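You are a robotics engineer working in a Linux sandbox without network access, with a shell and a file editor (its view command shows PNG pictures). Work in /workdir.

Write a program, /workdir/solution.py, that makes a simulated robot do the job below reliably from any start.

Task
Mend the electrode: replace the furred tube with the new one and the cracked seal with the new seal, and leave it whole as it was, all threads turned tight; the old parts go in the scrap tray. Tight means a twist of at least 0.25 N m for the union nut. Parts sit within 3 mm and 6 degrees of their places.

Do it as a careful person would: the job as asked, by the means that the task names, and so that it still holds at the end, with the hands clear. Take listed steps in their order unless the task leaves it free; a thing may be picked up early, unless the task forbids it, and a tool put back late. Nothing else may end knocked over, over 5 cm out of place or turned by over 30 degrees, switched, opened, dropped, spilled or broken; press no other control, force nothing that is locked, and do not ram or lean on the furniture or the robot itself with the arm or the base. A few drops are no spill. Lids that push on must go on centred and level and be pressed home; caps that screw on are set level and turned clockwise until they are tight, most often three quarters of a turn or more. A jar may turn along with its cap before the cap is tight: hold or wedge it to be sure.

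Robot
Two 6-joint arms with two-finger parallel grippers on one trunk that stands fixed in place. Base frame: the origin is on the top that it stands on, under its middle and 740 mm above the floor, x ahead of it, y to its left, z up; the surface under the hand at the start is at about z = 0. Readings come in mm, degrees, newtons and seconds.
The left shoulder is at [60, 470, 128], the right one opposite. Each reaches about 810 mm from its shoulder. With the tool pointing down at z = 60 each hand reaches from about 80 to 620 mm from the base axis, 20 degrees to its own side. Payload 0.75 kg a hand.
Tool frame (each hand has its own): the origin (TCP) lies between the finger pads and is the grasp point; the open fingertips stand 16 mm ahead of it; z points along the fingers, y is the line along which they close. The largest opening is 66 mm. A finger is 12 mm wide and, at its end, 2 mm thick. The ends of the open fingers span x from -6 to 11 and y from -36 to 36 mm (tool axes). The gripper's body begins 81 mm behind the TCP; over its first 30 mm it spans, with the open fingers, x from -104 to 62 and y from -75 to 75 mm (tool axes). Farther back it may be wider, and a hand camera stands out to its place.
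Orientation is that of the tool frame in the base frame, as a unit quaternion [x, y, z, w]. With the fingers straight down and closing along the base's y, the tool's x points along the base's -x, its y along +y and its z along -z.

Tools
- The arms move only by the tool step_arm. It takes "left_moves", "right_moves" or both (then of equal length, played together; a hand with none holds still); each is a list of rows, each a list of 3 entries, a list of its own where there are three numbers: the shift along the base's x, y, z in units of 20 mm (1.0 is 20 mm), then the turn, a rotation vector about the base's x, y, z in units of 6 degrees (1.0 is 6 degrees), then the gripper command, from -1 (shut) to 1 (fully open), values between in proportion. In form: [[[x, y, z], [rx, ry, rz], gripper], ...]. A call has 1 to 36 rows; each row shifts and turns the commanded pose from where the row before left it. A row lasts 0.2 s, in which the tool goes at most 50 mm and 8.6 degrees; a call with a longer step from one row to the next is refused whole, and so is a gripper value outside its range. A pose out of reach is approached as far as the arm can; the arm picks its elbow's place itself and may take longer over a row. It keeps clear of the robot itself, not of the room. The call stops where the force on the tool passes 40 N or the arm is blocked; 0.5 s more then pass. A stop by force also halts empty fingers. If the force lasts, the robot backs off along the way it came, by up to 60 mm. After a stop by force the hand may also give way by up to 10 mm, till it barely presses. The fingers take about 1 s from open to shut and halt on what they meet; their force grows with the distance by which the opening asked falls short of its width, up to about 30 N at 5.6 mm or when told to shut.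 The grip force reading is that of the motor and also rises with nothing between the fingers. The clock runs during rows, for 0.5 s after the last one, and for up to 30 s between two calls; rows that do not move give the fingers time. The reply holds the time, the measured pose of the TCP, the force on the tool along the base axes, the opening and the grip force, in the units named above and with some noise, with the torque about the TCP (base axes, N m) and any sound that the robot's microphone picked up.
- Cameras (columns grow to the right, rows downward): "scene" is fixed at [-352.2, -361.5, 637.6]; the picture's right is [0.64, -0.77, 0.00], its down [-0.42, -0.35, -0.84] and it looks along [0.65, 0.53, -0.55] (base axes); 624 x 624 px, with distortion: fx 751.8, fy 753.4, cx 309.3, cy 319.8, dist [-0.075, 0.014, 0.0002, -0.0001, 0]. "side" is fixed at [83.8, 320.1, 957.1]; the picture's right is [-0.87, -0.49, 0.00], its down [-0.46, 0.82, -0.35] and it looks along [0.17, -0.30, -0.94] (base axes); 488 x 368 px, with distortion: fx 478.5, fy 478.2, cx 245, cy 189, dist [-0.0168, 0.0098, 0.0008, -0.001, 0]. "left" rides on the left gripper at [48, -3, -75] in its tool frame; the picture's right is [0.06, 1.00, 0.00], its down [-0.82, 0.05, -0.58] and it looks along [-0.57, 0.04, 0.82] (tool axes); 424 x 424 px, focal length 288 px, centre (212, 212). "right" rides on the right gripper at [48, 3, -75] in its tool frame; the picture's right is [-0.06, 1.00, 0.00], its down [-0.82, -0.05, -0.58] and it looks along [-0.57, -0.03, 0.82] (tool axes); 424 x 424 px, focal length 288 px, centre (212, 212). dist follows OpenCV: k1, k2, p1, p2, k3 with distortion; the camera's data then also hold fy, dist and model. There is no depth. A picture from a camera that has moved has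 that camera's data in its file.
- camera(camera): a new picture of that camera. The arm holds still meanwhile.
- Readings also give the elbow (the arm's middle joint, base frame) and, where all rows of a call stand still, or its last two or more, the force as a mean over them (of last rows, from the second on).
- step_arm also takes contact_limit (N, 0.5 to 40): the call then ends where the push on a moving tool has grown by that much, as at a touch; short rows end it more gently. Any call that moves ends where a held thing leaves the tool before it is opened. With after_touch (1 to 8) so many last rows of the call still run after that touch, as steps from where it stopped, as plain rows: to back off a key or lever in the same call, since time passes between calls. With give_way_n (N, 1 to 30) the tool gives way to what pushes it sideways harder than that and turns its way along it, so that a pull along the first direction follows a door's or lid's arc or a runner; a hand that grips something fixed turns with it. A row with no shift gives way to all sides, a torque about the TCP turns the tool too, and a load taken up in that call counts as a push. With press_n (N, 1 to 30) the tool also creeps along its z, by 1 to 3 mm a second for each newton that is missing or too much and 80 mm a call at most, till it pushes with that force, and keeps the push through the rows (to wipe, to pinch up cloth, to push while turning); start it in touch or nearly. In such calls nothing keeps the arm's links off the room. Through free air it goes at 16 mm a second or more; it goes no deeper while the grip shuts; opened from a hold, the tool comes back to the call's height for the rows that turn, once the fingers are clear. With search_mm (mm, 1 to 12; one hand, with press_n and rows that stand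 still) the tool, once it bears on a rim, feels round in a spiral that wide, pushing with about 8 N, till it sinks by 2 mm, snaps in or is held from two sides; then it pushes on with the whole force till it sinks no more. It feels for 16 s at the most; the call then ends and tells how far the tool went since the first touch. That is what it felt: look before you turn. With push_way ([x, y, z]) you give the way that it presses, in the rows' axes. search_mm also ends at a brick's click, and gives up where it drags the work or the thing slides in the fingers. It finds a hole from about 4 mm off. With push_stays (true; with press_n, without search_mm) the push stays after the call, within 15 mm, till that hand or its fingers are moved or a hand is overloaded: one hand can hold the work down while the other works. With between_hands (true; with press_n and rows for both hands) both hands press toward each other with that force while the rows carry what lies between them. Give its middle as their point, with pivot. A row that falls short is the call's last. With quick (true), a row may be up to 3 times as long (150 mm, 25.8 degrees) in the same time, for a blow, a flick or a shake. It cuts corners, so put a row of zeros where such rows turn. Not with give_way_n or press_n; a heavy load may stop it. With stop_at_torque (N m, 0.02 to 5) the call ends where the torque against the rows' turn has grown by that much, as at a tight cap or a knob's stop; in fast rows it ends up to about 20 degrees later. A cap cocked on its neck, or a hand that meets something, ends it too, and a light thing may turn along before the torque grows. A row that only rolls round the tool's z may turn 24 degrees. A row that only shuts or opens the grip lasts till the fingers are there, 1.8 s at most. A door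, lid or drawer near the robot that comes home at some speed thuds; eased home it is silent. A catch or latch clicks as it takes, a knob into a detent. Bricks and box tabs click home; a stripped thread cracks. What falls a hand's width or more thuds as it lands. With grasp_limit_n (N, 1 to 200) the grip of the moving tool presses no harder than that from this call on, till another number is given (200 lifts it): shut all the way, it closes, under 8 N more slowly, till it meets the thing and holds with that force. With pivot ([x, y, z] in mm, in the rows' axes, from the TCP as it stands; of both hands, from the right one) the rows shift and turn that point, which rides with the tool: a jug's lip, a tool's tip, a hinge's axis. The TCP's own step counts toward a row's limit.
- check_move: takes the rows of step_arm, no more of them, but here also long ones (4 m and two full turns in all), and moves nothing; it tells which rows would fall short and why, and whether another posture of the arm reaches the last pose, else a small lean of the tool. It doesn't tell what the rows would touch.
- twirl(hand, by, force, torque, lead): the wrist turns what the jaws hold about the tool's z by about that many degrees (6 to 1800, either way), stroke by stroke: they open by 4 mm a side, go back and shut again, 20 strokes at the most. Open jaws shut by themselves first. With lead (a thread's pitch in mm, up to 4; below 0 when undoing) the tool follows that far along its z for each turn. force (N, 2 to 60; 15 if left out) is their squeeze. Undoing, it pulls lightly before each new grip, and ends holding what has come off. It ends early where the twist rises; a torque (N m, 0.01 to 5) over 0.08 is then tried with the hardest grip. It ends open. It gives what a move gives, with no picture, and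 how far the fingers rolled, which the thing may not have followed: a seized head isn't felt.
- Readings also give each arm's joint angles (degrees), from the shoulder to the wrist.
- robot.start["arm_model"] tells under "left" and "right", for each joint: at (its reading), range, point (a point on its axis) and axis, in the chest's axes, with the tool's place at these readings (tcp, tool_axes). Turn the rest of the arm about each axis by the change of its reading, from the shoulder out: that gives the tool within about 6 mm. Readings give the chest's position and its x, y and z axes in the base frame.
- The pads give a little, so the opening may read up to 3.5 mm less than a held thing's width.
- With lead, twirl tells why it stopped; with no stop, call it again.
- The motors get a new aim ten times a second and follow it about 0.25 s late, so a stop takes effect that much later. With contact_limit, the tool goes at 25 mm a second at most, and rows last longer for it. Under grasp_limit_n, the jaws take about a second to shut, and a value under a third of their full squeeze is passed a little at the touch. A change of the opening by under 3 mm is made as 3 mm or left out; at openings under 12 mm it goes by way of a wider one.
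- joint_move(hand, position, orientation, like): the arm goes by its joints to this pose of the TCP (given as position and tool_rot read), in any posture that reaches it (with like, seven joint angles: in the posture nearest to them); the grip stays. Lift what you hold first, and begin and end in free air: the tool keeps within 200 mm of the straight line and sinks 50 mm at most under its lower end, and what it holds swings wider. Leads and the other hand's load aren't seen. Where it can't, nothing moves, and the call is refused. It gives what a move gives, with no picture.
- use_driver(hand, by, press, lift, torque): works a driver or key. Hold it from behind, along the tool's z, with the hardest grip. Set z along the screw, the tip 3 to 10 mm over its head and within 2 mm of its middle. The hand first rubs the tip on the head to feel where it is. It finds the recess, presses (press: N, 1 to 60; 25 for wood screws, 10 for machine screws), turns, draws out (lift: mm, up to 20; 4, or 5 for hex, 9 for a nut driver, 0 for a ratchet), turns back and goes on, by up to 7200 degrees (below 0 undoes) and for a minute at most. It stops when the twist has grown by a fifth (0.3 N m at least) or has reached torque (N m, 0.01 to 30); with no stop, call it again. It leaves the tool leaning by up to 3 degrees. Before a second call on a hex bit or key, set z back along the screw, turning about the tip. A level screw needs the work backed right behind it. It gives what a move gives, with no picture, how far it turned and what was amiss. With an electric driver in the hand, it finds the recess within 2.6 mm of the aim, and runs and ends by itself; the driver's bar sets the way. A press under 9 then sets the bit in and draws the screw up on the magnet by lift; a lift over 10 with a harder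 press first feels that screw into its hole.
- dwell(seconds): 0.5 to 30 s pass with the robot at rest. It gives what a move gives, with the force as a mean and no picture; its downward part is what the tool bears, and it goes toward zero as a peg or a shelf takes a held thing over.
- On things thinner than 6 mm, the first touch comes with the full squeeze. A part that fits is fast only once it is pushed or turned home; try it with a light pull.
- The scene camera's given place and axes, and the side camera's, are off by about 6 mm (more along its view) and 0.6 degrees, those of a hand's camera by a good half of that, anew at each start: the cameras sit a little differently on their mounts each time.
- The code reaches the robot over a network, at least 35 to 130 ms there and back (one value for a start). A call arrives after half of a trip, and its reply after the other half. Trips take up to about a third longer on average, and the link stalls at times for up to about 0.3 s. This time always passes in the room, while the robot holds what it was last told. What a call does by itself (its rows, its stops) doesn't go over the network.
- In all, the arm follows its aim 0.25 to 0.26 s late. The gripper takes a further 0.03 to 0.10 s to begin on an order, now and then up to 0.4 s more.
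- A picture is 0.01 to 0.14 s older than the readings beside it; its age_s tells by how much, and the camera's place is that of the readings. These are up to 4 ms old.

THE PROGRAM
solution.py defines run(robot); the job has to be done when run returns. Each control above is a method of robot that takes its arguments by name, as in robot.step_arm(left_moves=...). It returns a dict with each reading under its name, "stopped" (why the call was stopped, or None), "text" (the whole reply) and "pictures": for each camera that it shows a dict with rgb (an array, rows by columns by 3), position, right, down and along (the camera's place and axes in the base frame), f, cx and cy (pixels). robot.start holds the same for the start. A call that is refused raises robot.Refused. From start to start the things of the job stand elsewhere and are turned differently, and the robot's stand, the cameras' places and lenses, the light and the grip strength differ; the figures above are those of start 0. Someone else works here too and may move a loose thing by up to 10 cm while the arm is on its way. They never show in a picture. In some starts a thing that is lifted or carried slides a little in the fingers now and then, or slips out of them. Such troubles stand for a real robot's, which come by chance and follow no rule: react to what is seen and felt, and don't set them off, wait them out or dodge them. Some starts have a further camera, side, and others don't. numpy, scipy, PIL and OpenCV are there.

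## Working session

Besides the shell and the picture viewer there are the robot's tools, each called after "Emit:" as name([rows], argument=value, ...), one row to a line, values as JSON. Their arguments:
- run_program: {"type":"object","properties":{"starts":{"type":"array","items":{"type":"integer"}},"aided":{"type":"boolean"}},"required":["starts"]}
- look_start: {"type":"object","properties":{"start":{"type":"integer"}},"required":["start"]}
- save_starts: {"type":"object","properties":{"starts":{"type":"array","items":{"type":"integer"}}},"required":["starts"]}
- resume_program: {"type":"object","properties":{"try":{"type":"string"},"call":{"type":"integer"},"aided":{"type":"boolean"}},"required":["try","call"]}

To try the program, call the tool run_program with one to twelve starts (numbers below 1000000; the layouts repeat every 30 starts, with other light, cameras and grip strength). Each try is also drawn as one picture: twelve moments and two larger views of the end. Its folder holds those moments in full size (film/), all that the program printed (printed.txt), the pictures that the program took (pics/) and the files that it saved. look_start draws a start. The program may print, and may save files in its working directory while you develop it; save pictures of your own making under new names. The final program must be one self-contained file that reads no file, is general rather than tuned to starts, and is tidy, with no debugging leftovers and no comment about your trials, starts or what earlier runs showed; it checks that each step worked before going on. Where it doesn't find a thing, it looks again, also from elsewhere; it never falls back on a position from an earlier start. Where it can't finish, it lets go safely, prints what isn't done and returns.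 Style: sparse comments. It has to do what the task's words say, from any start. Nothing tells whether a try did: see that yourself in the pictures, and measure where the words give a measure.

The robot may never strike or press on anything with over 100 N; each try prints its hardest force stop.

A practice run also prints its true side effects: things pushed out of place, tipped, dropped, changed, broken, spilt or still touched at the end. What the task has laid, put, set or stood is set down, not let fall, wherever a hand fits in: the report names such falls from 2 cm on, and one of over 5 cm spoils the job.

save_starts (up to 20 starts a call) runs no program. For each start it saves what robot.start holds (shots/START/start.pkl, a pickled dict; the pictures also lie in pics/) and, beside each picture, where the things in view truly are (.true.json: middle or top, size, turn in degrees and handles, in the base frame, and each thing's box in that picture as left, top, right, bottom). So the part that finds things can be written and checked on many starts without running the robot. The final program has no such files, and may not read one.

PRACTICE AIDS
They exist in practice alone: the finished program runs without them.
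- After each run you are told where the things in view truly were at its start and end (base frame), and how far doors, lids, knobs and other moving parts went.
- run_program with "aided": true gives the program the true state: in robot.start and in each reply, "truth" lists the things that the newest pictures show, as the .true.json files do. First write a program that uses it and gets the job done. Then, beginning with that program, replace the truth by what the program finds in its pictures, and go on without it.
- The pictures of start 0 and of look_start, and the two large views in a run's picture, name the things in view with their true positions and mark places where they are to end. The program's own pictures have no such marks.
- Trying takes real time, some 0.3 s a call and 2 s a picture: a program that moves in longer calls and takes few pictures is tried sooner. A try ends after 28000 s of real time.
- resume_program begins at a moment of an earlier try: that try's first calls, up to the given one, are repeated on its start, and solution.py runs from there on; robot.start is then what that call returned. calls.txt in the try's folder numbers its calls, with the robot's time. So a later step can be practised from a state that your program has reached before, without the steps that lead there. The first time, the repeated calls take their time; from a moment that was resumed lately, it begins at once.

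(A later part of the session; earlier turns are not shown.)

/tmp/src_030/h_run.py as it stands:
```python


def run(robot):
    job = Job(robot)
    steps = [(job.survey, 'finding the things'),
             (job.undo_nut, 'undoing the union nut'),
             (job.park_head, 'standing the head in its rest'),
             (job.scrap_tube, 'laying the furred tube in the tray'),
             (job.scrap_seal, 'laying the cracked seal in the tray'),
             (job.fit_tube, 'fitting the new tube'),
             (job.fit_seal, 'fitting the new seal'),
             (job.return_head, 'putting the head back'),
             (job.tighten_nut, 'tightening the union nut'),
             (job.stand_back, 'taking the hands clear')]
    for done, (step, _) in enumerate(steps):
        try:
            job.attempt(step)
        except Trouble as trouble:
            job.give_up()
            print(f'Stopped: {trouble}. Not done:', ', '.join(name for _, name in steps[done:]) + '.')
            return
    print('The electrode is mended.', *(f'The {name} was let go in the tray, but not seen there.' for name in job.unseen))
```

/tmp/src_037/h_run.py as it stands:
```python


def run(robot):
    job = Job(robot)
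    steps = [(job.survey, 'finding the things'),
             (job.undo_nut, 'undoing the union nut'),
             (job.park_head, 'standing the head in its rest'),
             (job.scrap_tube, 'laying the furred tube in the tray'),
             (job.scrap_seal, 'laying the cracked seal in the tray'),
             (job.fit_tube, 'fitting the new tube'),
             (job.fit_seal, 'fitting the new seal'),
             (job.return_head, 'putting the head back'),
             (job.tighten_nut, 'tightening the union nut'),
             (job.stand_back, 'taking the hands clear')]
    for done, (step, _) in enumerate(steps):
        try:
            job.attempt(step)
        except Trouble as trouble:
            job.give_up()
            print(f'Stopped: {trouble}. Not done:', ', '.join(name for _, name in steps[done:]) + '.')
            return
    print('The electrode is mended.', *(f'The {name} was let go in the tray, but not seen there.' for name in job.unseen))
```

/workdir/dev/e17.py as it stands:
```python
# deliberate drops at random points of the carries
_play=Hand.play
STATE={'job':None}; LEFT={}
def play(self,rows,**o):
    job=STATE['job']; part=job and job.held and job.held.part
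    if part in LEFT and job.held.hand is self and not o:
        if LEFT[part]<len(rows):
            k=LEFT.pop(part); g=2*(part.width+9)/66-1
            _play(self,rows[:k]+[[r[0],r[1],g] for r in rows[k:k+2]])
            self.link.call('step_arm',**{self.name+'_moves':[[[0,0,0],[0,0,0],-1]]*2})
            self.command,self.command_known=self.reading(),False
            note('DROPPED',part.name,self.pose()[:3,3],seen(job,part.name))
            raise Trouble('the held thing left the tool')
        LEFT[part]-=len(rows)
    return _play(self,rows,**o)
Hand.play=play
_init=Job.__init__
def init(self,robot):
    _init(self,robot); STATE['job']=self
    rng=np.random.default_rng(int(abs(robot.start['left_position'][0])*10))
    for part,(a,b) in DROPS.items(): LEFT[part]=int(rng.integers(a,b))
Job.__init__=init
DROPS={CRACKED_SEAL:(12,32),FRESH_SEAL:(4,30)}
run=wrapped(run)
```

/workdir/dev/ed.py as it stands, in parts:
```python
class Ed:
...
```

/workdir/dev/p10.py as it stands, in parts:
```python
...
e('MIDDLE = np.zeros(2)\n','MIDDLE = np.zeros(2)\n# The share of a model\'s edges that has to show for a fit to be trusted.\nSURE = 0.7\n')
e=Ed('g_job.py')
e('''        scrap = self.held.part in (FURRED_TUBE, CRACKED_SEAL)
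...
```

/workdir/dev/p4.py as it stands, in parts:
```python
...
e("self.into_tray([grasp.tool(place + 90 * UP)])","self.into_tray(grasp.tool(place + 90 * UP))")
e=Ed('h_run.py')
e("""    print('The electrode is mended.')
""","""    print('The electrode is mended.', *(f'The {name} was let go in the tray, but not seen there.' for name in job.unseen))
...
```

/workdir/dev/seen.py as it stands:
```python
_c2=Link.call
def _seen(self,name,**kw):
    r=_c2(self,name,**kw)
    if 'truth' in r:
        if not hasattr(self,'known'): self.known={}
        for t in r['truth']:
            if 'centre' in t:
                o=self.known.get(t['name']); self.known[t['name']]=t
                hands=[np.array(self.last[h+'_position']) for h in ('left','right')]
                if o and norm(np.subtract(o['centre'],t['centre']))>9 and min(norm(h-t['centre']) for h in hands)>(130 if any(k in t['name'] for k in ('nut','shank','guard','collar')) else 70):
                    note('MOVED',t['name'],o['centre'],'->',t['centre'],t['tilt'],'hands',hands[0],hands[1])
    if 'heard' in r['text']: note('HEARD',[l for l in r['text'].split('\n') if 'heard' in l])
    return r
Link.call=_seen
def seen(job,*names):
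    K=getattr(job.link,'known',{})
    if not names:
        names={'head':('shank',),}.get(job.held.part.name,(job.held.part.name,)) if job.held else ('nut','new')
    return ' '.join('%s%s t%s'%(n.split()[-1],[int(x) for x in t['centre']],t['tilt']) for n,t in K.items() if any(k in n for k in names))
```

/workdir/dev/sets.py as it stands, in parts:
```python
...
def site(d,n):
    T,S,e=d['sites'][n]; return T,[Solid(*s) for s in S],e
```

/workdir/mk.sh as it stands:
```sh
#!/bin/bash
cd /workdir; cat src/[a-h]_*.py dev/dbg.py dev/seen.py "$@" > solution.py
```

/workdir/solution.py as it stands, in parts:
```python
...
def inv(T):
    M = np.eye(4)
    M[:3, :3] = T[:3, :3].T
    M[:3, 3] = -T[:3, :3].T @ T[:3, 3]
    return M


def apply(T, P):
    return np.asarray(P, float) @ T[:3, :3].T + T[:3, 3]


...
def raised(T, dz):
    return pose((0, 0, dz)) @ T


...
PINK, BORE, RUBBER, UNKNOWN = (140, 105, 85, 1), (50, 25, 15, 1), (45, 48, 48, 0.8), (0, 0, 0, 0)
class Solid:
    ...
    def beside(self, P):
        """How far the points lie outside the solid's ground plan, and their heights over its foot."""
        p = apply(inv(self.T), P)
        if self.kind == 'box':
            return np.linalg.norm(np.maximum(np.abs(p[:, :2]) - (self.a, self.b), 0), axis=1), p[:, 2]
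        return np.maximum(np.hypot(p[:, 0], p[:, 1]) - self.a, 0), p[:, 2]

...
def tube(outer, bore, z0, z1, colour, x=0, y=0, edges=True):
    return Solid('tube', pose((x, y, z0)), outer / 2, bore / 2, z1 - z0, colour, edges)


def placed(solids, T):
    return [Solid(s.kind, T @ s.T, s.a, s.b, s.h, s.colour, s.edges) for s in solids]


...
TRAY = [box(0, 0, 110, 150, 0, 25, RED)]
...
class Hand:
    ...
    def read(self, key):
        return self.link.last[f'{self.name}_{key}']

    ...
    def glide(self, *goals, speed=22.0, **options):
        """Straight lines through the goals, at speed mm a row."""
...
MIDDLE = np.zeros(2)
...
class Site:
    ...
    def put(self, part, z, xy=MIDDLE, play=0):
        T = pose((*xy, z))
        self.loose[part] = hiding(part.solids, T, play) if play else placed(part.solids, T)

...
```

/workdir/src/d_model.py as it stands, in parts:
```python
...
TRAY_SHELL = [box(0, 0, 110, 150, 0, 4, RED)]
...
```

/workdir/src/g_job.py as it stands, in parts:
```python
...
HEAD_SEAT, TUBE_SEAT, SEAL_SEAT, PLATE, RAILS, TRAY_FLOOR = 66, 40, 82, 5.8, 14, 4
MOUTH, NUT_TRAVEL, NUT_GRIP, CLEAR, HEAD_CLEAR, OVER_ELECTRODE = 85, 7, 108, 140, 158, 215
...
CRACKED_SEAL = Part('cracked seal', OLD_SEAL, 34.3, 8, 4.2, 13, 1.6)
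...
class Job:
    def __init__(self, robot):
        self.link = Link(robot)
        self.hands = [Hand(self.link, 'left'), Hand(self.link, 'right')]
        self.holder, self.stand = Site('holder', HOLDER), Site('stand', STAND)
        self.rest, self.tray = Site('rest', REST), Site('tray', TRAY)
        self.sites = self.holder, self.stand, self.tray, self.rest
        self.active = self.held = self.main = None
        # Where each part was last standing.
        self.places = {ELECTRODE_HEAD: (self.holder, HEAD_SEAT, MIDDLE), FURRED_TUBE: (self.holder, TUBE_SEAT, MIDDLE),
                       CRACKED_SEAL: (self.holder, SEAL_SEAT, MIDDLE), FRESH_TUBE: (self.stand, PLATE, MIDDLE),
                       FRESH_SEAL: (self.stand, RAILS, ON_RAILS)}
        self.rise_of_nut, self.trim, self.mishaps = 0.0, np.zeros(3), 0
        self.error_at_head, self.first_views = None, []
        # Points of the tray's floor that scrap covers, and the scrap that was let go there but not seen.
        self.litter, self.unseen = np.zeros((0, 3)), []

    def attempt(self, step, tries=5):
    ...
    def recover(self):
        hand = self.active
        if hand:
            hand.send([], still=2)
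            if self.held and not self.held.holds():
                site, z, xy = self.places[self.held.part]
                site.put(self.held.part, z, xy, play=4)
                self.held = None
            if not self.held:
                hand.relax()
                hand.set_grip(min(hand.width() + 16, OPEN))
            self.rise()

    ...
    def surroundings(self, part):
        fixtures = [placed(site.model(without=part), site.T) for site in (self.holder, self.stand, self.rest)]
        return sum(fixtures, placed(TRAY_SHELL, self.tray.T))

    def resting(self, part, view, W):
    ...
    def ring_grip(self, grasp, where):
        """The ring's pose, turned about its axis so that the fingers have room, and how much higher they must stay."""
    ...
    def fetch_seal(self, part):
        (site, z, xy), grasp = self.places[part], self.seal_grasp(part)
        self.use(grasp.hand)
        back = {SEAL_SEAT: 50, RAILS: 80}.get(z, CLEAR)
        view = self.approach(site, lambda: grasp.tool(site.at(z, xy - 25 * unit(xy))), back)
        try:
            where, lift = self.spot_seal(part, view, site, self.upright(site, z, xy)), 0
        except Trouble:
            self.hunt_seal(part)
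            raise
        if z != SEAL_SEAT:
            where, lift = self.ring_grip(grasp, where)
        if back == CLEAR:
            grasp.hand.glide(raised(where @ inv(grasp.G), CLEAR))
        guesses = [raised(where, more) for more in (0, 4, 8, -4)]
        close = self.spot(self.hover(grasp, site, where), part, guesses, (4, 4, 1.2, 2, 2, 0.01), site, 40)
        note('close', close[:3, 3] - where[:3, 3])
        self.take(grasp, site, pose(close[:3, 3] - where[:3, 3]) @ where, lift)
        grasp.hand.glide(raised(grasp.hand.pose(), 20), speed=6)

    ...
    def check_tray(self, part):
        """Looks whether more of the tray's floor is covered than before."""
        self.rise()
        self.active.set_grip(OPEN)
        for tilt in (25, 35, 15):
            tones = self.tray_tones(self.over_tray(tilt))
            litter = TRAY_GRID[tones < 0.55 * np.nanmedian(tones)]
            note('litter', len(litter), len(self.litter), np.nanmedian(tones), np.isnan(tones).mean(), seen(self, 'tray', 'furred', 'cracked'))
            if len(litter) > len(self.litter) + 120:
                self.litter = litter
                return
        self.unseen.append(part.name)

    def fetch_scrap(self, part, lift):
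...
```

```bash
cd /workdir/dev; python - <<'E'
from ed import Ed
e=Ed('g_job.py')
e("""        # Points of the tray's floor that scrap covers, and the scrap that was let go there but not seen.
        self.litter, self.unseen = np.zeros((0, 3)), []
""","""        # Points of the tray's floor that scrap covers.
        self.litter = np.zeros((0, 3))
""")
e("""                site.put(self.held.part, z, xy, play=4)
""","""                site.put(self.held.part, z, xy, play=4)
                print(f'The {self.held.part.name} slipped out of the fingers.')
""")
e("""        self.unseen.append(part.name)
""","""        print(f'The {part.name} went into the tray, but is not seen there.')
""")
e("""        return sum(fixtures, placed(TRAY_SHELL, self.tray.T))
""","""        scrap = [tube(9, 0, TRAY_FLOOR, 13, UNKNOWN, x, y) for x, y, _ in self.litter[::len(self.litter) // 25 + 1]]
        return sum(fixtures, placed(TRAY_SHELL + scrap, self.tray.T))
""")
e("""        if z != SEAL_SEAT:
            where, lift = self.ring_grip(grasp, where)
        if back == CLEAR:
            grasp.hand.glide(raised(where @ inv(grasp.G), CLEAR))
""","""        if part is CRACKED_SEAL and TRAY[0].beside(apply(inv(self.tray.T), where[None, :3, 3]))[0] == 0:
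            self.places[part] = self.tray, TRAY_FLOOR, MIDDLE
            return
        if z != SEAL_SEAT:
            where, lift = self.ring_grip(grasp, where)
        if back == CLEAR:
            grasp.hand.grip = part.width + 16
            grasp.hand.glide(raised(where @ inv(grasp.G), CLEAR))
""")
e=Ed('h_run.py')
e("""    print('The electrode is mended.', *(f'The {name} was let go in the tray, but not seen there.' for name in job.unseen))""",
"""    print('The electrode is mended.')""")
E
cd ..; cat dev/e13.py; ./mk.sh dev/e17.py; python -c "import ast;ast.parse(open('solution.py').read())"
```

```text
run=wrapped(run)
```

Emit:
run_program(starts=[39,41,54,47,48,49,50,51,52,53], aided=true)

```text
start 39: the program ran to its end; ended at 515 s after 378 calls; force stops 0; side effects: el seal old was dropped, not set down; picture: runs/045_start39/film.png
truly, at the start (base frame, mm): new tube middle [240.0, -62.0, 49.0], turned -90.0 degrees; new seal middle [240.0, -112.0, 17.0], turned -90.0 degrees; electrode shank middle [260.0, 100.0, 113.0], turned -90.0 degrees; spatter guard middle [260.0, 100.0, 122.0], turned -90.0 degrees; union nut middle [260.0, 100.0, 91.0], turned -90.0 degrees; electrode tip middle [260.0, 100.0, 162.0], turned -90.0 degrees; scrap tray top [340.0, -75.0, 4.0], turned -103.0 degrees; electrode holder middle [260.0, 100.0, 43.0], turned -90.0 degrees; scrap tray middle [340.0, -75.0, 13.0], turned -103.0 degrees; leaflet middle [597.0, 163.0, 133.0], turned -98.0 degrees
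truly, at the end (base frame, mm): new tube middle [260.0, 100.0, 83.0], turned -81.0 degrees; new seal middle [261.0, 100.0, 85.0], turned -126.0 degrees; electrode shank middle [260.0, 100.0, 113.0], turned -90.0 degrees; spatter guard middle [260.0, 100.0, 121.0], turned -134.0 degrees; union nut middle [260.0, 100.0, 90.0], turned -132.0 degrees; electrode tip middle [260.0, 100.0, 162.0], turned -90.0 degrees; furred tube middle [354.0, -81.0, 9.0], turned 168.0 degrees; cracked seal middle [327.0, -37.0, 7.0], turned -122.0 degrees; scrap tray top [341.0, -80.0, 4.0], turned -103.0 degrees; electrode holder middle [260.0, 100.0, 43.0], turned -90.0 degrees; scrap tray middle [341.0, -80.0, 13.0], turned -103.0 degrees; leaflet middle [597.0, 163.0, 133.0], turned -98.0 degrees
The cracked seal slipped out of the fingers.
The new seal slipped out of the fingers.
The electrode is mended.

start 41: the program ran to its end; ended at 483 s after 359 calls; force stops 0; side effects: el seal old was dropped, not set down; picture: runs/045_start41/film.png
truly, at the start (base frame, mm): new tube middle [140.0, -162.0, 49.0], turned -90.0 degrees; new seal middle [140.0, -212.0, 17.0], turned -90.0 degrees; electrode shank middle [160.0, 0.0, 113.0], turned -90.0 degrees; spatter guard middle [160.0, 0.0, 122.0], turned -90.0 degrees; union nut middle [160.0, 0.0, 91.0], turned -90.0 degrees; electrode tip middle [160.0, 0.0, 162.0], turned -90.0 degrees; scrap tray top [270.0, -200.0, 4.0], turned -90.0 degrees; scrap tray middle [270.0, -200.0, 13.0], turned -90.0 degrees; electrode holder middle [160.0, 0.0, 43.0], turned -90.0 degrees; leaflet middle [418.0, 144.0, 133.0], turned -102.0 degrees
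truly, at the end (base frame, mm): new tube middle [160.0, 0.0, 83.0], turned -90.0 degrees; new seal middle [160.0, 1.0, 85.0], turned -89.0 degrees; electrode shank middle [160.0, 0.0, 113.0], turned -90.0 degrees; spatter guard middle [160.0, 0.0, 121.0], turned -140.0 degrees; union nut middle [160.0, 0.0, 90.0], turned -141.0 degrees; electrode tip middle [160.0, 0.0, 162.0], turned -90.0 degrees; furred tube middle [256.0, -199.0, 8.0], turned -22.0 degrees; cracked seal middle [260.0, -249.0, 7.0], turned -23.0 degrees; scrap tray top [272.0, -197.0, 4.0], turned -90.0 degrees; leaflet middle [418.0, 144.0, 133.0], turned -102.0 degrees; scrap tray middle [272.0, -197.0, 13.0], turned -90.0 degrees; electrode holder middle [160.0, 0.0, 43.0], turned -91.0 degrees
The cracked seal slipped out of the fingers.
The new seal slipped out of the fingers.
The electrode is mended.

start 54: the program ran to its end; ended at 334 s after 269 calls; force stops 0; side effects: el seal old was dropped, not set down; picture: runs/045_start54/film.png
truly, at the start (base frame, mm): new tube middle [140.0, -162.0, 49.0], turned -90.0 degrees; new seal middle [140.0, -212.0, 17.0], turned -90.0 degrees; electrode shank middle [160.0, 0.0, 113.0], turned -90.0 degrees; spatter guard middle [160.0, 0.0, 122.0], turned -90.0 degrees; union nut middle [160.0, 0.0, 91.0], turned -90.0 degrees; electrode tip middle [160.0, 0.0, 162.0], turned -90.0 degrees; scrap tray top [152.0, -301.0, 4.0], turned 180.0 degrees; scrap tray middle [152.0, -301.0, 13.0], turned 180.0 degrees
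truly, at the end (base frame, mm): new tube middle [140.0, -162.0, 49.0], turned -90.0 degrees; new seal middle [140.0, -212.0, 17.0], turned -90.0 degrees; electrode shank middle [251.0, 232.0, 53.0], turned -63.0 degrees; spatter guard middle [251.0, 232.0, 62.0], turned 78.0 degrees; union nut middle [251.0, 232.0, 31.0], turned 78.0 degrees; electrode tip middle [251.0, 232.0, 102.0], turned -63.0 degrees; furred tube middle [143.0, -282.0, 9.0], turned -101.0 degrees; cracked seal middle [135.0, -230.0, 18.0], turned -140.0 degrees; scrap tray top [156.0, -301.0, 4.0], turned 180.0 degrees; scrap tray middle [156.0, -301.0, 13.0], turned 180.0 degrees; leaflet middle [494.0, 56.0, 133.0], turned -88.0 degrees; electrode holder middle [160.0, 0.0, 43.0], turned -89.0 degrees
The cracked seal slipped out of the fingers.
Stopped: the cracked seal is not where it was. Not done: laying the cracked seal in the tray, fitting the new tube, fitting the new seal, putting the head back, tightening the union nut, taking the hands clear.

start 47: the program ran to its end; ended at 495 s after 364 calls; force stops 0; side effects: none; picture: runs/045_start47/film.png
truly, at the start (base frame, mm): new tube middle [290.0, -12.0, 49.0], turned -90.0 degrees; new seal middle [290.0, -62.0, 17.0], turned -90.0 degrees; electrode shank middle [310.0, 150.0, 113.0], turned -90.0 degrees; spatter guard middle [310.0, 150.0, 122.0], turned -90.0 degrees; union nut middle [310.0, 150.0, 91.0], turned -90.0 degrees; electrode tip middle [310.0, 150.0, 162.0], turned -90.0 degrees; scrap tray top [420.0, -50.0, 4.0], turned -90.0 degrees; electrode holder middle [310.0, 150.0, 43.0], turned -90.0 degrees; leaflet middle [645.0, 103.0, 133.0], turned -84.0 degrees; scrap tray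 middle [420.0, -50.0, 13.0], turned -90.0 degrees
truly, at the end (base frame, mm): new tube middle [310.0, 150.0, 83.0], turned -76.0 degrees; new seal middle [310.0, 150.0, 85.0], turned -87.0 degrees; electrode shank middle [310.0, 150.0, 113.0], turned -89.0 degrees; spatter guard middle [310.0, 150.0, 121.0], turned -139.0 degrees; union nut middle [310.0, 150.0, 90.0], turned -139.0 degrees; electrode tip middle [310.0, 150.0, 162.0], turned -89.0 degrees; furred tube middle [438.0, -49.0, 9.0], turned -159.0 degrees; cracked seal middle [403.0, -53.0, 7.0], turned -125.0 degrees; scrap tray top [423.0, -54.0, 4.0], turned -90.0 degrees; electrode holder middle [310.0, 150.0, 43.0], turned -90.0 degrees
The cracked seal slipped out of the fingers.
The new seal slipped out of the fingers.
The electrode is mended.

start 48: the program ran to its end; ended at 531 s after 413 calls; force stops 0; side effects: none; picture: runs/045_start48/film.png
truly, at the start (base frame, mm): new tube middle [240.0, -162.0, 49.0], turned -90.0 degrees; new seal middle [240.0, -212.0, 17.0], turned -90.0 degrees; electrode shank middle [260.0, 0.0, 113.0], turned -90.0 degrees; spatter guard middle [260.0, 0.0, 122.0], turned -90.0 degrees; union nut middle [260.0, 0.0, 91.0], turned -90.0 degrees; electrode tip middle [260.0, 0.0, 162.0], turned -90.0 degrees; scrap tray top [370.0, -200.0, 4.0], turned -90.0 degrees; scrap tray middle [370.0, -200.0, 13.0], turned -90.0 degrees; electrode holder middle [260.0, 0.0, 43.0], turned -90.0 degrees; leaflet middle [606.0, 8.0, 133.0], turned -79.0 degrees
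truly, at the end (base frame, mm): new tube middle [260.0, 0.0, 83.0], turned -82.0 degrees; new seal middle [260.0, 0.0, 85.0], turned -80.0 degrees; electrode shank middle [260.0, 0.0, 113.0], turned -91.0 degrees; spatter guard middle [261.0, 0.0, 121.0], turned -157.0 degrees; union nut middle [260.0, 0.0, 90.0], turned -157.0 degrees; electrode tip middle [260.0, 0.0, 162.0], turned -91.0 degrees; furred tube middle [356.0, -197.0, 9.0], turned -23.0 degrees; cracked seal middle [381.0, -218.0, 7.0], turned -46.0 degrees; scrap tray top [373.0, -197.0, 4.0], turned -90.0 degrees; scrap tray middle [373.0, -197.0, 13.0], turned -90.0 degrees; electrode holder middle [260.0, 0.0, 43.0], turned -90.0 degrees
The cracked seal slipped out of the fingers.
The new seal slipped out of the fingers.
The electrode is mended.

start 49: the program ran to its end; ended at 501 s after 358 calls; force stops 0; side effects: none; picture: runs/045_start49/film.png
truly, at the start (base frame, mm): new tube middle [190.0, -62.0, 49.0], turned -90.0 degrees; new seal middle [198.0, -111.0, 17.0], turned -91.0 degrees; electrode shank middle [210.0, 100.0, 113.0], turned -90.0 degrees; spatter guard middle [210.0, 100.0, 122.0], turned -90.0 degrees; union nut middle [210.0, 100.0, 91.0], turned -90.0 degrees; electrode tip middle [210.0, 100.0, 162.0], turned -90.0 degrees; scrap tray top [320.0, -100.0, 4.0], turned -90.0 degrees; leaflet middle [447.0, 255.0, 133.0], turned -86.0 degrees; scrap tray middle [320.0, -100.0, 13.0], turned -90.0 degrees; electrode holder middle [210.0, 100.0, 43.0], turned -90.0 degrees
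truly, at the end (base frame, mm): new tube middle [210.0, 100.0, 83.0], turned -84.0 degrees; new seal middle [210.0, 100.0, 85.0], turned -67.0 degrees; electrode shank middle [210.0, 100.0, 113.0], turned -91.0 degrees; spatter guard middle [210.0, 101.0, 121.0], turned -138.0 degrees; union nut middle [210.0, 100.0, 90.0], turned -137.0 degrees; electrode tip middle [210.0, 100.0, 162.0], turned -91.0 degrees; furred tube middle [306.0, -91.0, 9.0], turned -21.0 degrees; cracked seal middle [344.0, -89.0, 7.0], turned -115.0 degrees; scrap tray top [324.0, -92.0, 4.0], turned -90.0 degrees; leaflet middle [447.0, 255.0, 133.0], turned -86.0 degrees; electrode holder middle [210.0, 100.0, 43.0], turned -90.0 degrees; scrap tray middle [324.0, -92.0, 13.0], turned -90.0 degrees
The new seal slipped out of the fingers.
The electrode is mended.

start 50: the program ran to its end; ended at 515 s after 394 calls; force stops 0; side effects: none; picture: runs/045_start50/film.png
truly, at the start (base frame, mm): new tube middle [140.0, -12.0, 49.0], turned -90.0 degrees; new seal middle [140.0, -62.0, 17.0], turned -90.0 degrees; electrode shank middle [160.0, 150.0, 113.0], turned -90.0 degrees; spatter guard middle [160.0, 150.0, 122.0], turned -90.0 degrees; union nut middle [160.0, 150.0, 91.0], turned -90.0 degrees; electrode tip middle [160.0, 150.0, 162.0], turned -90.0 degrees; scrap tray top [270.0, -50.0, 4.0], turned -90.0 degrees; electrode holder middle [160.0, 150.0, 43.0], turned -90.0 degrees; leaflet middle [502.0, 93.0, 133.0], turned -101.0 degrees
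truly, at the end (base frame, mm): new tube middle [160.0, 150.0, 83.0], turned -90.0 degrees; new seal middle [160.0, 150.0, 85.0], turned -68.0 degrees; electrode shank middle [160.0, 150.0, 113.0], turned -89.0 degrees; spatter guard middle [160.0, 150.0, 121.0], turned -136.0 degrees; union nut middle [160.0, 150.0, 90.0], turned -136.0 degrees; electrode tip middle [160.0, 150.0, 162.0], turned -89.0 degrees; furred tube middle [276.0, -59.0, 9.0], turned -167.0 degrees; cracked seal middle [252.0, -95.0, 7.0], turned -176.0 degrees; scrap tray top [273.0, -56.0, 4.0], turned -91.0 degrees; electrode holder middle [160.0, 150.0, 43.0], turned -91.0 degrees; leaflet middle [502.0, 93.0, 133.0], turned -101.0 degrees; scrap tray middle [273.0, -56.0, 13.0], turned -91.0 degrees
The cracked seal slipped out of the fingers.
The cracked seal slipped out of the fingers.
The new seal slipped out of the fingers.
The electrode is mended.

start 51: the program ran to its end; ended at 467 s after 362 calls; force stops 0; side effects: el seal old was dropped, not set down; picture: runs/045_start51/film.png
truly, at the start (base frame, mm): new tube middle [190.0, -112.0, 49.0], turned -90.0 degrees; new seal middle [196.0, -161.0, 17.0], turned -93.0 degrees; electrode shank middle [210.0, 50.0, 113.0], turned -90.0 degrees; spatter guard middle [210.0, 50.0, 122.0], turned -90.0 degrees; union nut middle [210.0, 50.0, 91.0], turned -90.0 degrees; electrode tip middle [210.0, 50.0, 162.0], turned -90.0 degrees; scrap tray top [320.0, -150.0, 4.0], turned -90.0 degrees; electrode holder middle [210.0, 50.0, 43.0], turned -90.0 degrees; scrap tray middle [320.0, -150.0, 13.0], turned -90.0 degrees; leaflet middle [544.0, 85.0, 133.0], turned -79.0 degrees
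truly, at the end (base frame, mm): new tube middle [210.0, 50.0, 83.0], turned -86.0 degrees; new seal middle [210.0, 51.0, 85.0], turned 156.0 degrees; electrode shank middle [209.0, 50.0, 113.0], turned -90.0 degrees; spatter guard middle [210.0, 50.0, 121.0], turned -131.0 degrees; union nut middle [210.0, 50.0, 90.0], turned -130.0 degrees; electrode tip middle [209.0, 50.0, 162.0], turned -90.0 degrees; furred tube middle [309.0, -160.0, 9.0], turned -23.0 degrees; cracked seal middle [305.0, -109.0, 7.0], turned -78.0 degrees; scrap tray top [327.0, -139.0, 4.0], turned -90.0 degrees; scrap tray middle [327.0, -139.0, 13.0], turned -90.0 degrees; electrode holder middle [210.0, 50.0, 43.0], turned -90.0 degrees; leaflet middle [544.0, 85.0, 133.0], turned -79.0 degrees
The cracked seal slipped out of the fingers.
The new seal slipped out of the fingers.
The electrode is mended.

start 52: the program ran to its end; ended at 506 s after 388 calls; force stops 0; side effects: none; picture: runs/045_start52/film.png
truly, at the start (base frame, mm): new tube middle [240.0, -62.0, 49.0], turned -90.0 degrees; new seal middle [240.0, -112.0, 17.0], turned -90.0 degrees; electrode shank middle [260.0, 100.0, 113.0], turned -90.0 degrees; spatter guard middle [260.0, 100.0, 122.0], turned -90.0 degrees; union nut middle [260.0, 100.0, 91.0], turned -90.0 degrees; electrode tip middle [260.0, 100.0, 162.0], turned -90.0 degrees; scrap tray top [370.0, -100.0, 4.0], turned -90.0 degrees; electrode holder middle [260.0, 100.0, 43.0], turned -90.0 degrees; scrap tray middle [370.0, -100.0, 13.0], turned -90.0 degrees; leaflet middle [534.0, 219.0, 133.0], turned -104.0 degrees
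truly, at the end (base frame, mm): new tube middle [260.0, 100.0, 83.0], turned -79.0 degrees; new seal middle [260.0, 101.0, 85.0], turned -65.0 degrees; electrode shank middle [260.0, 101.0, 113.0], turned -90.0 degrees; spatter guard middle [260.0, 100.0, 121.0], turned -135.0 degrees; union nut middle [260.0, 100.0, 90.0], turned -133.0 degrees; electrode tip middle [260.0, 101.0, 162.0], turned -90.0 degrees; furred tube middle [354.0, -105.0, 9.0], turned 158.0 degrees; cracked seal middle [381.0, -133.0, 7.0], turned -115.0 degrees; scrap tray top [371.0, -97.0, 4.0], turned -91.0 degrees; electrode holder middle [260.0, 100.0, 43.0], turned -90.0 degrees; leaflet middle [534.0, 219.0, 133.0], turned -104.0 degrees; scrap tray middle [371.0, -97.0, 13.0], turned -91.0 degrees
The cracked seal slipped out of the fingers.
The new seal slipped out of the fingers.
The electrode is mended.

start 53: the program ran to its end; ended at 543 s after 415 calls; force stops 0; side effects: none; picture: runs/045_start53/film.png
truly, at the start (base frame, mm): new tube middle [140.0, -112.0, 49.0], turned -90.0 degrees; new seal middle [140.0, -162.0, 17.0], turned -90.0 degrees; electrode shank middle [160.0, 50.0, 113.0], turned -90.0 degrees; spatter guard middle [160.0, 50.0, 122.0], turned -90.0 degrees; union nut middle [160.0, 50.0, 91.0], turned -90.0 degrees; electrode tip middle [160.0, 50.0, 162.0], turned -90.0 degrees; scrap tray top [270.0, -150.0, 4.0], turned -90.0 degrees; leaflet middle [391.0, 204.0, 133.0], turned -100.0 degrees; electrode holder middle [160.0, 50.0, 43.0], turned -90.0 degrees; scrap tray middle [270.0, -150.0, 13.0], turned -90.0 degrees
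truly, at the end (base frame, mm): new tube middle [160.0, 50.0, 83.0], turned -88.0 degrees; new seal middle [160.0, 50.0, 85.0], turned -37.0 degrees; electrode shank middle [160.0, 50.0, 113.0], turned -87.0 degrees; spatter guard middle [160.0, 50.0, 121.0], turned -140.0 degrees; union nut middle [160.0, 50.0, 90.0], turned -142.0 degrees; electrode tip middle [160.0, 50.0, 162.0], turned -87.0 degrees; furred tube middle [260.0, -151.0, 9.0], turned -21.0 degrees; cracked seal middle [296.0, -186.0, 7.0], turned 41.0 degrees; scrap tray top [276.0, -144.0, 4.0], turned -90.0 degrees; leaflet middle [391.0, 204.0, 133.0], turned -100.0 degrees; scrap tray middle [276.0, -144.0, 13.0], turned -90.0 degrees; electrode holder middle [160.0, 50.0, 43.0], turned -90.0 degrees
The cracked seal slipped out of the fingers.
The new seal slipped out of the fingers.
The electrode is mended.
```

```bash
cd /workdir; ./mk.sh dev/e13.py
```

```text
(no output)
```

Emit:
run_program(starts=[300,301,302,303,304,305,306,307,308,309,310,311], aided=true)

```text
start 300: the program ran to its end; ended at 434 s after 331 calls; force stops 0; side effects: none; picture: runs/046_start300/film.png
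truly, at the start (base frame, mm): new tube middle [190.0, -62.0, 49.0], turned -90.0 degrees; new seal middle [190.0, -112.0, 17.0], turned -90.0 degrees; electrode shank middle [210.0, 100.0, 113.0], turned -90.0 degrees; spatter guard middle [210.0, 100.0, 122.0], turned -90.0 degrees; union nut middle [210.0, 100.0, 91.0], turned -90.0 degrees; electrode tip middle [210.0, 100.0, 162.0], turned -90.0 degrees; scrap tray top [320.0, -100.0, 4.0], turned -90.0 degrees; electrode holder middle [210.0, 100.0, 43.0], turned -90.0 degrees; scrap tray middle [320.0, -100.0, 13.0], turned -90.0 degrees; leaflet middle [540.0, 79.0, 133.0], turned -103.0 degrees
truly, at the end (base frame, mm): new tube middle [210.0, 100.0, 83.0], turned -82.0 degrees; new seal middle [210.0, 99.0, 85.0], turned -66.0 degrees; electrode shank middle [210.0, 100.0, 113.0], turned -91.0 degrees; spatter guard middle [210.0, 100.0, 121.0], turned -137.0 degrees; union nut middle [210.0, 100.0, 90.0], turned -134.0 degrees; electrode tip middle [210.0, 100.0, 162.0], turned -91.0 degrees; furred tube middle [297.0, -98.0, 8.0], turned 161.0 degrees; cracked seal middle [324.0, -106.0, 7.0], turned -117.0 degrees; scrap tray top [317.0, -97.0, 4.0], turned -91.0 degrees; electrode holder middle [210.0, 100.0, 43.0], turned -91.0 degrees; scrap tray middle [317.0, -97.0, 13.0], turned -91.0 degrees; leaflet middle [540.0, 79.0, 133.0], turned -103.0 degrees
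The electrode is mended.

start 301: the program ran to its end; ended at 425 s after 347 calls; force stops 0; side effects: none; picture: runs/046_start301/film.png
truly, at the start (base frame, mm): new tube middle [140.0, -12.0, 49.0], turned -90.0 degrees; new seal middle [147.0, -51.0, 14.0], turned -93.0 degrees; electrode shank middle [160.0, 150.0, 113.0], turned -90.0 degrees; spatter guard middle [160.0, 150.0, 122.0], turned -90.0 degrees; union nut middle [160.0, 150.0, 91.0], turned -90.0 degrees; electrode tip middle [160.0, 150.0, 162.0], turned -90.0 degrees; scrap tray top [270.0, -50.0, 4.0], turned -90.0 degrees; leaflet middle [483.0, 190.0, 133.0], turned -89.0 degrees; electrode holder middle [160.0, 150.0, 43.0], turned -90.0 degrees
truly, at the end (base frame, mm): new tube middle [160.0, 150.0, 83.0], turned -88.0 degrees; new seal middle [160.0, 150.0, 85.0], turned -73.0 degrees; electrode shank middle [160.0, 150.0, 113.0], turned -91.0 degrees; spatter guard middle [160.0, 150.0, 121.0], turned -136.0 degrees; union nut middle [160.0, 150.0, 90.0], turned -135.0 degrees; electrode tip middle [160.0, 150.0, 162.0], turned -91.0 degrees; furred tube middle [280.0, -50.0, 9.0], turned 20.0 degrees; cracked seal middle [247.0, -71.0, 7.0], turned -100.0 degrees; scrap tray top [269.0, -56.0, 4.0], turned -90.0 degrees; electrode holder middle [160.0, 150.0, 43.0], turned -91.0 degrees; leaflet middle [483.0, 190.0, 133.0], turned -89.0 degrees; scrap tray middle [269.0, -56.0, 13.0], turned -90.0 degrees
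The electrode is mended.

start 302: the program ran to its end; ended at 397 s after 312 calls; force stops 0; side effects: none; picture: runs/046_start302/film.png
truly, at the start (base frame, mm): new tube middle [290.0, -12.0, 49.0], turned -90.0 degrees; new seal middle [290.0, -60.0, 17.0], turned -90.0 degrees; electrode shank middle [310.0, 150.0, 113.0], turned -90.0 degrees; spatter guard middle [310.0, 150.0, 122.0], turned -90.0 degrees; union nut middle [310.0, 150.0, 91.0], turned -90.0 degrees; electrode tip middle [310.0, 150.0, 162.0], turned -90.0 degrees; scrap tray top [420.0, -50.0, 4.0], turned -90.0 degrees; electrode holder middle [310.0, 150.0, 43.0], turned -90.0 degrees; leaflet middle [562.0, 279.0, 133.0], turned -96.0 degrees; scrap tray middle [420.0, -50.0, 13.0], turned -90.0 degrees
truly, at the end (base frame, mm): new tube middle [310.0, 150.0, 83.0], turned -77.0 degrees; new seal middle [310.0, 150.0, 85.0], turned -79.0 degrees; electrode shank middle [310.0, 150.0, 113.0], turned -89.0 degrees; spatter guard middle [310.0, 150.0, 121.0], turned -139.0 degrees; union nut middle [310.0, 150.0, 90.0], turned -140.0 degrees; electrode tip middle [310.0, 150.0, 162.0], turned -89.0 degrees; furred tube middle [434.0, -50.0, 9.0], turned -160.0 degrees; cracked seal middle [395.0, -62.0, 7.0], turned -140.0 degrees; scrap tray top [419.0, -53.0, 4.0], turned -90.0 degrees; electrode holder middle [310.0, 150.0, 43.0], turned -91.0 degrees; leaflet middle [562.0, 279.0, 133.0], turned -96.0 degrees
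The electrode is mended.

start 303: the program ran to its end; ended at 426 s after 315 calls; force stops 0; side effects: none; picture: runs/046_start303/film.png
truly, at the start (base frame, mm): new tube middle [140.0, -112.0, 49.0], turned -90.0 degrees; new seal middle [140.0, -162.0, 17.0], turned -90.0 degrees; electrode shank middle [160.0, 50.0, 113.0], turned -90.0 degrees; spatter guard middle [160.0, 50.0, 122.0], turned -90.0 degrees; union nut middle [160.0, 50.0, 91.0], turned -90.0 degrees; electrode tip middle [160.0, 50.0, 162.0], turned -90.0 degrees; scrap tray top [270.0, -150.0, 4.0], turned -90.0 degrees; electrode holder middle [160.0, 50.0, 43.0], turned -90.0 degrees; scrap tray middle [270.0, -150.0, 13.0], turned -90.0 degrees; leaflet middle [491.0, 120.0, 133.0], turned -101.0 degrees
truly, at the end (base frame, mm): new tube middle [160.0, 50.0, 83.0], turned -88.0 degrees; new seal middle [160.0, 51.0, 85.0], turned -91.0 degrees; electrode shank middle [160.0, 50.0, 113.0], turned -89.0 degrees; spatter guard middle [160.0, 50.0, 121.0], turned -141.0 degrees; union nut middle [160.0, 50.0, 90.0], turned -138.0 degrees; electrode tip middle [160.0, 50.0, 162.0], turned -89.0 degrees; furred tube middle [256.0, -147.0, 9.0], turned -21.0 degrees; cracked seal middle [284.0, -170.0, 7.0], turned -86.0 degrees; scrap tray top [276.0, -146.0, 4.0], turned -90.0 degrees; scrap tray middle [276.0, -146.0, 13.0], turned -90.0 degrees; leaflet middle [491.0, 120.0, 133.0], turned -101.0 degrees; electrode holder middle [160.0, 50.0, 43.0], turned -90.0 degrees
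The electrode is mended.

start 304: the program ran to its end; ended at 417 s after 326 calls; force stops 0; side effects: none; picture: runs/046_start304/film.png
truly, at the start (base frame, mm): new tube middle [190.0, -112.0, 49.0], turned -90.0 degrees; new seal middle [190.0, -162.0, 17.0], turned -90.0 degrees; electrode shank middle [210.0, 50.0, 113.0], turned -90.0 degrees; spatter guard middle [210.0, 50.0, 122.0], turned -90.0 degrees; union nut middle [210.0, 50.0, 91.0], turned -90.0 degrees; electrode tip middle [210.0, 50.0, 162.0], turned -90.0 degrees; scrap tray top [320.0, -150.0, 4.0], turned -90.0 degrees; scrap tray middle [320.0, -150.0, 13.0], turned -90.0 degrees; electrode holder middle [210.0, 50.0, 43.0], turned -90.0 degrees; leaflet middle [524.0, 75.0, 133.0], turned -98.0 degrees
truly, at the end (base frame, mm): new tube middle [210.0, 51.0, 83.0], turned -88.0 degrees; new seal middle [211.0, 51.0, 85.0], turned -83.0 degrees; electrode shank middle [211.0, 50.0, 113.0], turned -89.0 degrees; spatter guard middle [210.0, 50.0, 121.0], turned -130.0 degrees; union nut middle [210.0, 51.0, 90.0], turned -130.0 degrees; electrode tip middle [211.0, 50.0, 162.0], turned -89.0 degrees; furred tube middle [303.0, -147.0, 9.0], turned -20.0 degrees; cracked seal middle [334.0, -166.0, 7.0], turned -71.0 degrees; scrap tray top [324.0, -143.0, 4.0], turned -90.0 degrees; scrap tray middle [324.0, -143.0, 13.0], turned -90.0 degrees; electrode holder middle [210.0, 51.0, 43.0], turned -90.0 degrees; leaflet middle [524.0, 75.0, 133.0], turned -98.0 degrees
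The electrode is mended.

start 305: the program ran to its end; ended at 417 s after 309 calls; force stops 0; side effects: none; picture: runs/046_start305/film.png
truly, at the start (base frame, mm): new tube middle [240.0, -12.0, 49.0], turned -90.0 degrees; new seal middle [240.0, -62.0, 17.0], turned -90.0 degrees; electrode shank middle [260.0, 150.0, 113.0], turned -90.0 degrees; spatter guard middle [260.0, 150.0, 122.0], turned -90.0 degrees; union nut middle [260.0, 150.0, 91.0], turned -90.0 degrees; electrode tip middle [260.0, 150.0, 162.0], turned -90.0 degrees; scrap tray top [351.0, 21.0, 4.0], turned -87.0 degrees; electrode holder middle [260.0, 150.0, 43.0], turned -90.0 degrees; leaflet middle [560.0, 118.0, 133.0], turned -92.0 degrees; scrap tray middle [351.0, 21.0, 13.0], turned -87.0 degrees
truly, at the end (base frame, mm): new tube middle [260.0, 150.0, 83.0], turned -75.0 degrees; new seal middle [260.0, 150.0, 85.0], turned -64.0 degrees; electrode shank middle [260.0, 150.0, 113.0], turned -91.0 degrees; spatter guard middle [260.0, 150.0, 121.0], turned -146.0 degrees; union nut middle [260.0, 150.0, 90.0], turned -146.0 degrees; electrode tip middle [260.0, 150.0, 162.0], turned -91.0 degrees; furred tube middle [374.0, 22.0, 9.0], turned 171.0 degrees; cracked seal middle [337.0, 20.0, 7.0], turned -121.0 degrees; scrap tray top [353.0, 19.0, 4.0], turned -87.0 degrees; electrode holder middle [260.0, 150.0, 43.0], turned -91.0 degrees; leaflet middle [560.0, 118.0, 133.0], turned -92.0 degrees; scrap tray middle [353.0, 19.0, 13.0], turned -87.0 degrees
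The electrode is mended.

start 306: the program ran to its end; ended at 458 s after 358 calls; force stops 0; side effects: none; picture: runs/046_start306/film.png
truly, at the start (base frame, mm): new tube middle [90.0, -62.0, 49.0], turned -90.0 degrees; new seal middle [90.0, -112.0, 17.0], turned -90.0 degrees; electrode shank middle [110.0, 100.0, 113.0], turned -90.0 degrees; spatter guard middle [110.0, 100.0, 122.0], turned -90.0 degrees; union nut middle [110.0, 100.0, 91.0], turned -90.0 degrees; electrode tip middle [110.0, 100.0, 162.0], turned -90.0 degrees; scrap tray top [220.0, -100.0, 4.0], turned -90.0 degrees; leaflet middle [462.0, 26.0, 133.0], turned -87.0 degrees; electrode holder middle [110.0, 100.0, 43.0], turned -90.0 degrees
truly, at the end (base frame, mm): new tube middle [110.0, 100.0, 83.0], turned -93.0 degrees; new seal middle [110.0, 100.0, 85.0], turned -88.0 degrees; electrode shank middle [110.0, 100.0, 113.0], turned -93.0 degrees; spatter guard middle [110.0, 100.0, 121.0], turned -135.0 degrees; union nut middle [110.0, 100.0, 90.0], turned -135.0 degrees; electrode tip middle [110.0, 100.0, 162.0], turned -93.0 degrees; furred tube middle [231.0, -105.0, 9.0], turned 16.0 degrees; cracked seal middle [193.0, -116.0, 7.0], turned -100.0 degrees; scrap tray top [217.0, -103.0, 4.0], turned -90.0 degrees; electrode holder middle [110.0, 100.0, 43.0], turned -91.0 degrees; scrap tray middle [217.0, -103.0, 13.0], turned -90.0 degrees; leaflet middle [462.0, 26.0, 133.0], turned -87.0 degrees
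The electrode is mended.

start 307: the program ran to its end; ended at 454 s after 357 calls; force stops 0; side effects: none; picture: runs/046_start307/film.png
truly, at the start (base frame, mm): new tube middle [240.0, -112.0, 49.0], turned -90.0 degrees; new seal middle [240.0, -162.0, 17.0], turned -90.0 degrees; electrode shank middle [260.0, 50.0, 113.0], turned -90.0 degrees; spatter guard middle [260.0, 50.0, 122.0], turned -90.0 degrees; union nut middle [260.0, 50.0, 91.0], turned -90.0 degrees; electrode tip middle [260.0, 50.0, 162.0], turned -90.0 degrees; scrap tray top [370.0, -150.0, 4.0], turned -90.0 degrees; electrode holder middle [260.0, 50.0, 43.0], turned -90.0 degrees; scrap tray middle [370.0, -150.0, 13.0], turned -90.0 degrees; leaflet middle [600.0, 12.0, 133.0], turned -82.0 degrees
truly, at the end (base frame, mm): new tube middle [260.0, 50.0, 83.0], turned -87.0 degrees; new seal middle [260.0, 50.0, 85.0], turned -80.0 degrees; electrode shank middle [260.0, 50.0, 113.0], turned -92.0 degrees; spatter guard middle [260.0, 49.0, 121.0], turned -134.0 degrees; union nut middle [260.0, 50.0, 90.0], turned -133.0 degrees; electrode tip middle [260.0, 50.0, 162.0], turned -92.0 degrees; furred tube middle [350.0, -148.0, 9.0], turned 157.0 degrees; cracked seal middle [377.0, -156.0, 7.0], turned -69.0 degrees; scrap tray top [369.0, -147.0, 4.0], turned -90.0 degrees; scrap tray middle [369.0, -147.0, 13.0], turned -90.0 degrees; electrode holder middle [260.0, 50.0, 43.0], turned -91.0 degrees
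The electrode is mended.

start 308: the program ran to its end; ended at 446 s after 333 calls; force stops 0; side effects: none; picture: runs/046_start308/film.png
truly, at the start (base frame, mm): new tube middle [240.0, -62.0, 49.0], turned -90.0 degrees; new seal middle [240.0, -112.0, 17.0], turned -90.0 degrees; electrode shank middle [260.0, 100.0, 113.0], turned -90.0 degrees; spatter guard middle [260.0, 100.0, 122.0], turned -90.0 degrees; union nut middle [260.0, 100.0, 91.0], turned -90.0 degrees; electrode tip middle [260.0, 100.0, 162.0], turned -90.0 degrees; scrap tray top [337.0, -70.0, 4.0], turned -83.0 degrees; electrode holder middle [260.0, 100.0, 43.0], turned -90.0 degrees; scrap tray middle [337.0, -70.0, 13.0], turned -83.0 degrees; leaflet middle [525.0, 256.0, 133.0], turned -77.0 degrees
truly, at the end (base frame, mm): new tube middle [260.0, 100.0, 83.0], turned -80.0 degrees; new seal middle [260.0, 100.0, 85.0], turned -64.0 degrees; electrode shank middle [260.0, 100.0, 113.0], turned -90.0 degrees; spatter guard middle [260.0, 100.0, 121.0], turned -135.0 degrees; union nut middle [260.0, 100.0, 90.0], turned -132.0 degrees; electrode tip middle [260.0, 100.0, 162.0], turned -90.0 degrees; furred tube middle [346.0, -68.0, 9.0], turned 26.0 degrees; cracked seal middle [313.0, -86.0, 7.0], turned -124.0 degrees; scrap tray top [335.0, -74.0, 4.0], turned -83.0 degrees; leaflet middle [525.0, 256.0, 133.0], turned -77.0 degrees; electrode holder middle [260.0, 100.0, 43.0], turned -89.0 degrees; scrap tray middle [335.0, -74.0, 13.0], turned -83.0 degrees
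The electrode is mended.

start 309: the program ran to its end; ended at 416 s after 307 calls; force stops 0; side effects: none; picture: runs/046_start309/film.png
truly, at the start (base frame, mm): new tube middle [240.0, -62.0, 49.0], turned -90.0 degrees; new seal middle [240.0, -112.0, 17.0], turned -90.0 degrees; electrode shank middle [260.0, 100.0, 113.0], turned -90.0 degrees; spatter guard middle [260.0, 100.0, 122.0], turned -90.0 degrees; union nut middle [260.0, 100.0, 91.0], turned -90.0 degrees; electrode tip middle [260.0, 100.0, 162.0], turned -90.0 degrees; scrap tray top [340.0, -75.0, 4.0], turned -103.0 degrees; electrode holder middle [260.0, 100.0, 43.0], turned -90.0 degrees; scrap tray middle [340.0, -75.0, 13.0], turned -103.0 degrees; leaflet middle [597.0, 163.0, 133.0], turned -98.0 degrees
truly, at the end (base frame, mm): new tube middle [260.0, 100.0, 83.0], turned -82.0 degrees; new seal middle [260.0, 99.0, 85.0], turned -69.0 degrees; electrode shank middle [260.0, 100.0, 113.0], turned -91.0 degrees; spatter guard middle [260.0, 100.0, 121.0], turned -134.0 degrees; union nut middle [260.0, 100.0, 90.0], turned -134.0 degrees; electrode tip middle [260.0, 100.0, 162.0], turned -91.0 degrees; furred tube middle [355.0, -81.0, 9.0], turned 167.0 degrees; cracked seal middle [323.0, -49.0, 7.0], turned -127.0 degrees; scrap tray top [336.0, -79.0, 4.0], turned -103.0 degrees; electrode holder middle [260.0, 100.0, 43.0], turned -91.0 degrees; scrap tray middle [336.0, -79.0, 13.0], turned -103.0 degrees; leaflet middle [597.0, 163.0, 133.0], turned -98.0 degrees
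The electrode is mended.

start 310: the program ran to its end; ended at 454 s after 348 calls; force stops 0; side effects: none; picture: runs/046_start310/film.png
truly, at the start (base frame, mm): new tube middle [140.0, -12.0, 49.0], turned -90.0 degrees; new seal middle [140.0, -62.0, 17.0], turned -90.0 degrees; electrode shank middle [160.0, 150.0, 113.0], turned -90.0 degrees; spatter guard middle [160.0, 150.0, 122.0], turned -90.0 degrees; union nut middle [160.0, 150.0, 91.0], turned -90.0 degrees; electrode tip middle [160.0, 150.0, 162.0], turned -90.0 degrees; scrap tray top [270.0, -50.0, 4.0], turned -90.0 degrees; leaflet middle [375.0, 268.0, 133.0], turned -94.0 degrees
truly, at the end (base frame, mm): new tube middle [160.0, 150.0, 83.0], turned -87.0 degrees; new seal middle [160.0, 150.0, 85.0], turned -98.0 degrees; electrode shank middle [160.0, 150.0, 113.0], turned -89.0 degrees; spatter guard middle [160.0, 150.0, 121.0], turned -163.0 degrees; union nut middle [160.0, 150.0, 90.0], turned -160.0 degrees; electrode tip middle [160.0, 150.0, 162.0], turned -89.0 degrees; furred tube middle [284.0, -56.0, 9.0], turned 5.0 degrees; cracked seal middle [245.0, -92.0, 7.0], turned -103.0 degrees; scrap tray top [268.0, -54.0, 4.0], turned -91.0 degrees; leaflet middle [375.0, 268.0, 133.0], turned -94.0 degrees; electrode holder middle [160.0, 150.0, 43.0], turned -91.0 degrees; scrap tray middle [268.0, -54.0, 13.0], turned -91.0 degrees
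The electrode is mended.

start 311: the program ran to its end; ended at 452 s after 352 calls; force stops 0; side effects: none; picture: runs/046_start311/film.png
truly, at the start (base frame, mm): new tube middle [140.0, -162.0, 49.0], turned -90.0 degrees; new seal middle [140.0, -212.0, 17.0], turned -90.0 degrees; electrode shank middle [160.0, 0.0, 113.0], turned -90.0 degrees; spatter guard middle [160.0, 0.0, 122.0], turned -90.0 degrees; union nut middle [160.0, 0.0, 91.0], turned -90.0 degrees; electrode tip middle [160.0, 0.0, 162.0], turned -90.0 degrees; scrap tray top [270.0, -200.0, 4.0], turned -90.0 degrees; scrap tray middle [270.0, -200.0, 13.0], turned -90.0 degrees; leaflet middle [418.0, 144.0, 133.0], turned -102.0 degrees
truly, at the end (base frame, mm): new tube middle [160.0, 0.0, 83.0], turned -88.0 degrees; new seal middle [161.0, 0.0, 85.0], turned -89.0 degrees; electrode shank middle [161.0, 0.0, 113.0], turned -91.0 degrees; spatter guard middle [160.0, 0.0, 121.0], turned -151.0 degrees; union nut middle [160.0, 0.0, 90.0], turned -149.0 degrees; electrode tip middle [161.0, 0.0, 162.0], turned -91.0 degrees; furred tube middle [253.0, -201.0, 9.0], turned -22.0 degrees; cracked seal middle [278.0, -222.0, 7.0], turned -76.0 degrees; scrap tray top [271.0, -198.0, 4.0], turned -90.0 degrees; leaflet middle [418.0, 144.0, 133.0], turned -102.0 degrees; scrap tray middle [271.0, -198.0, 13.0], turned -90.0 degrees; electrode holder middle [160.0, 0.0, 43.0], turned -91.0 degrees
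The electrode is mended.
```

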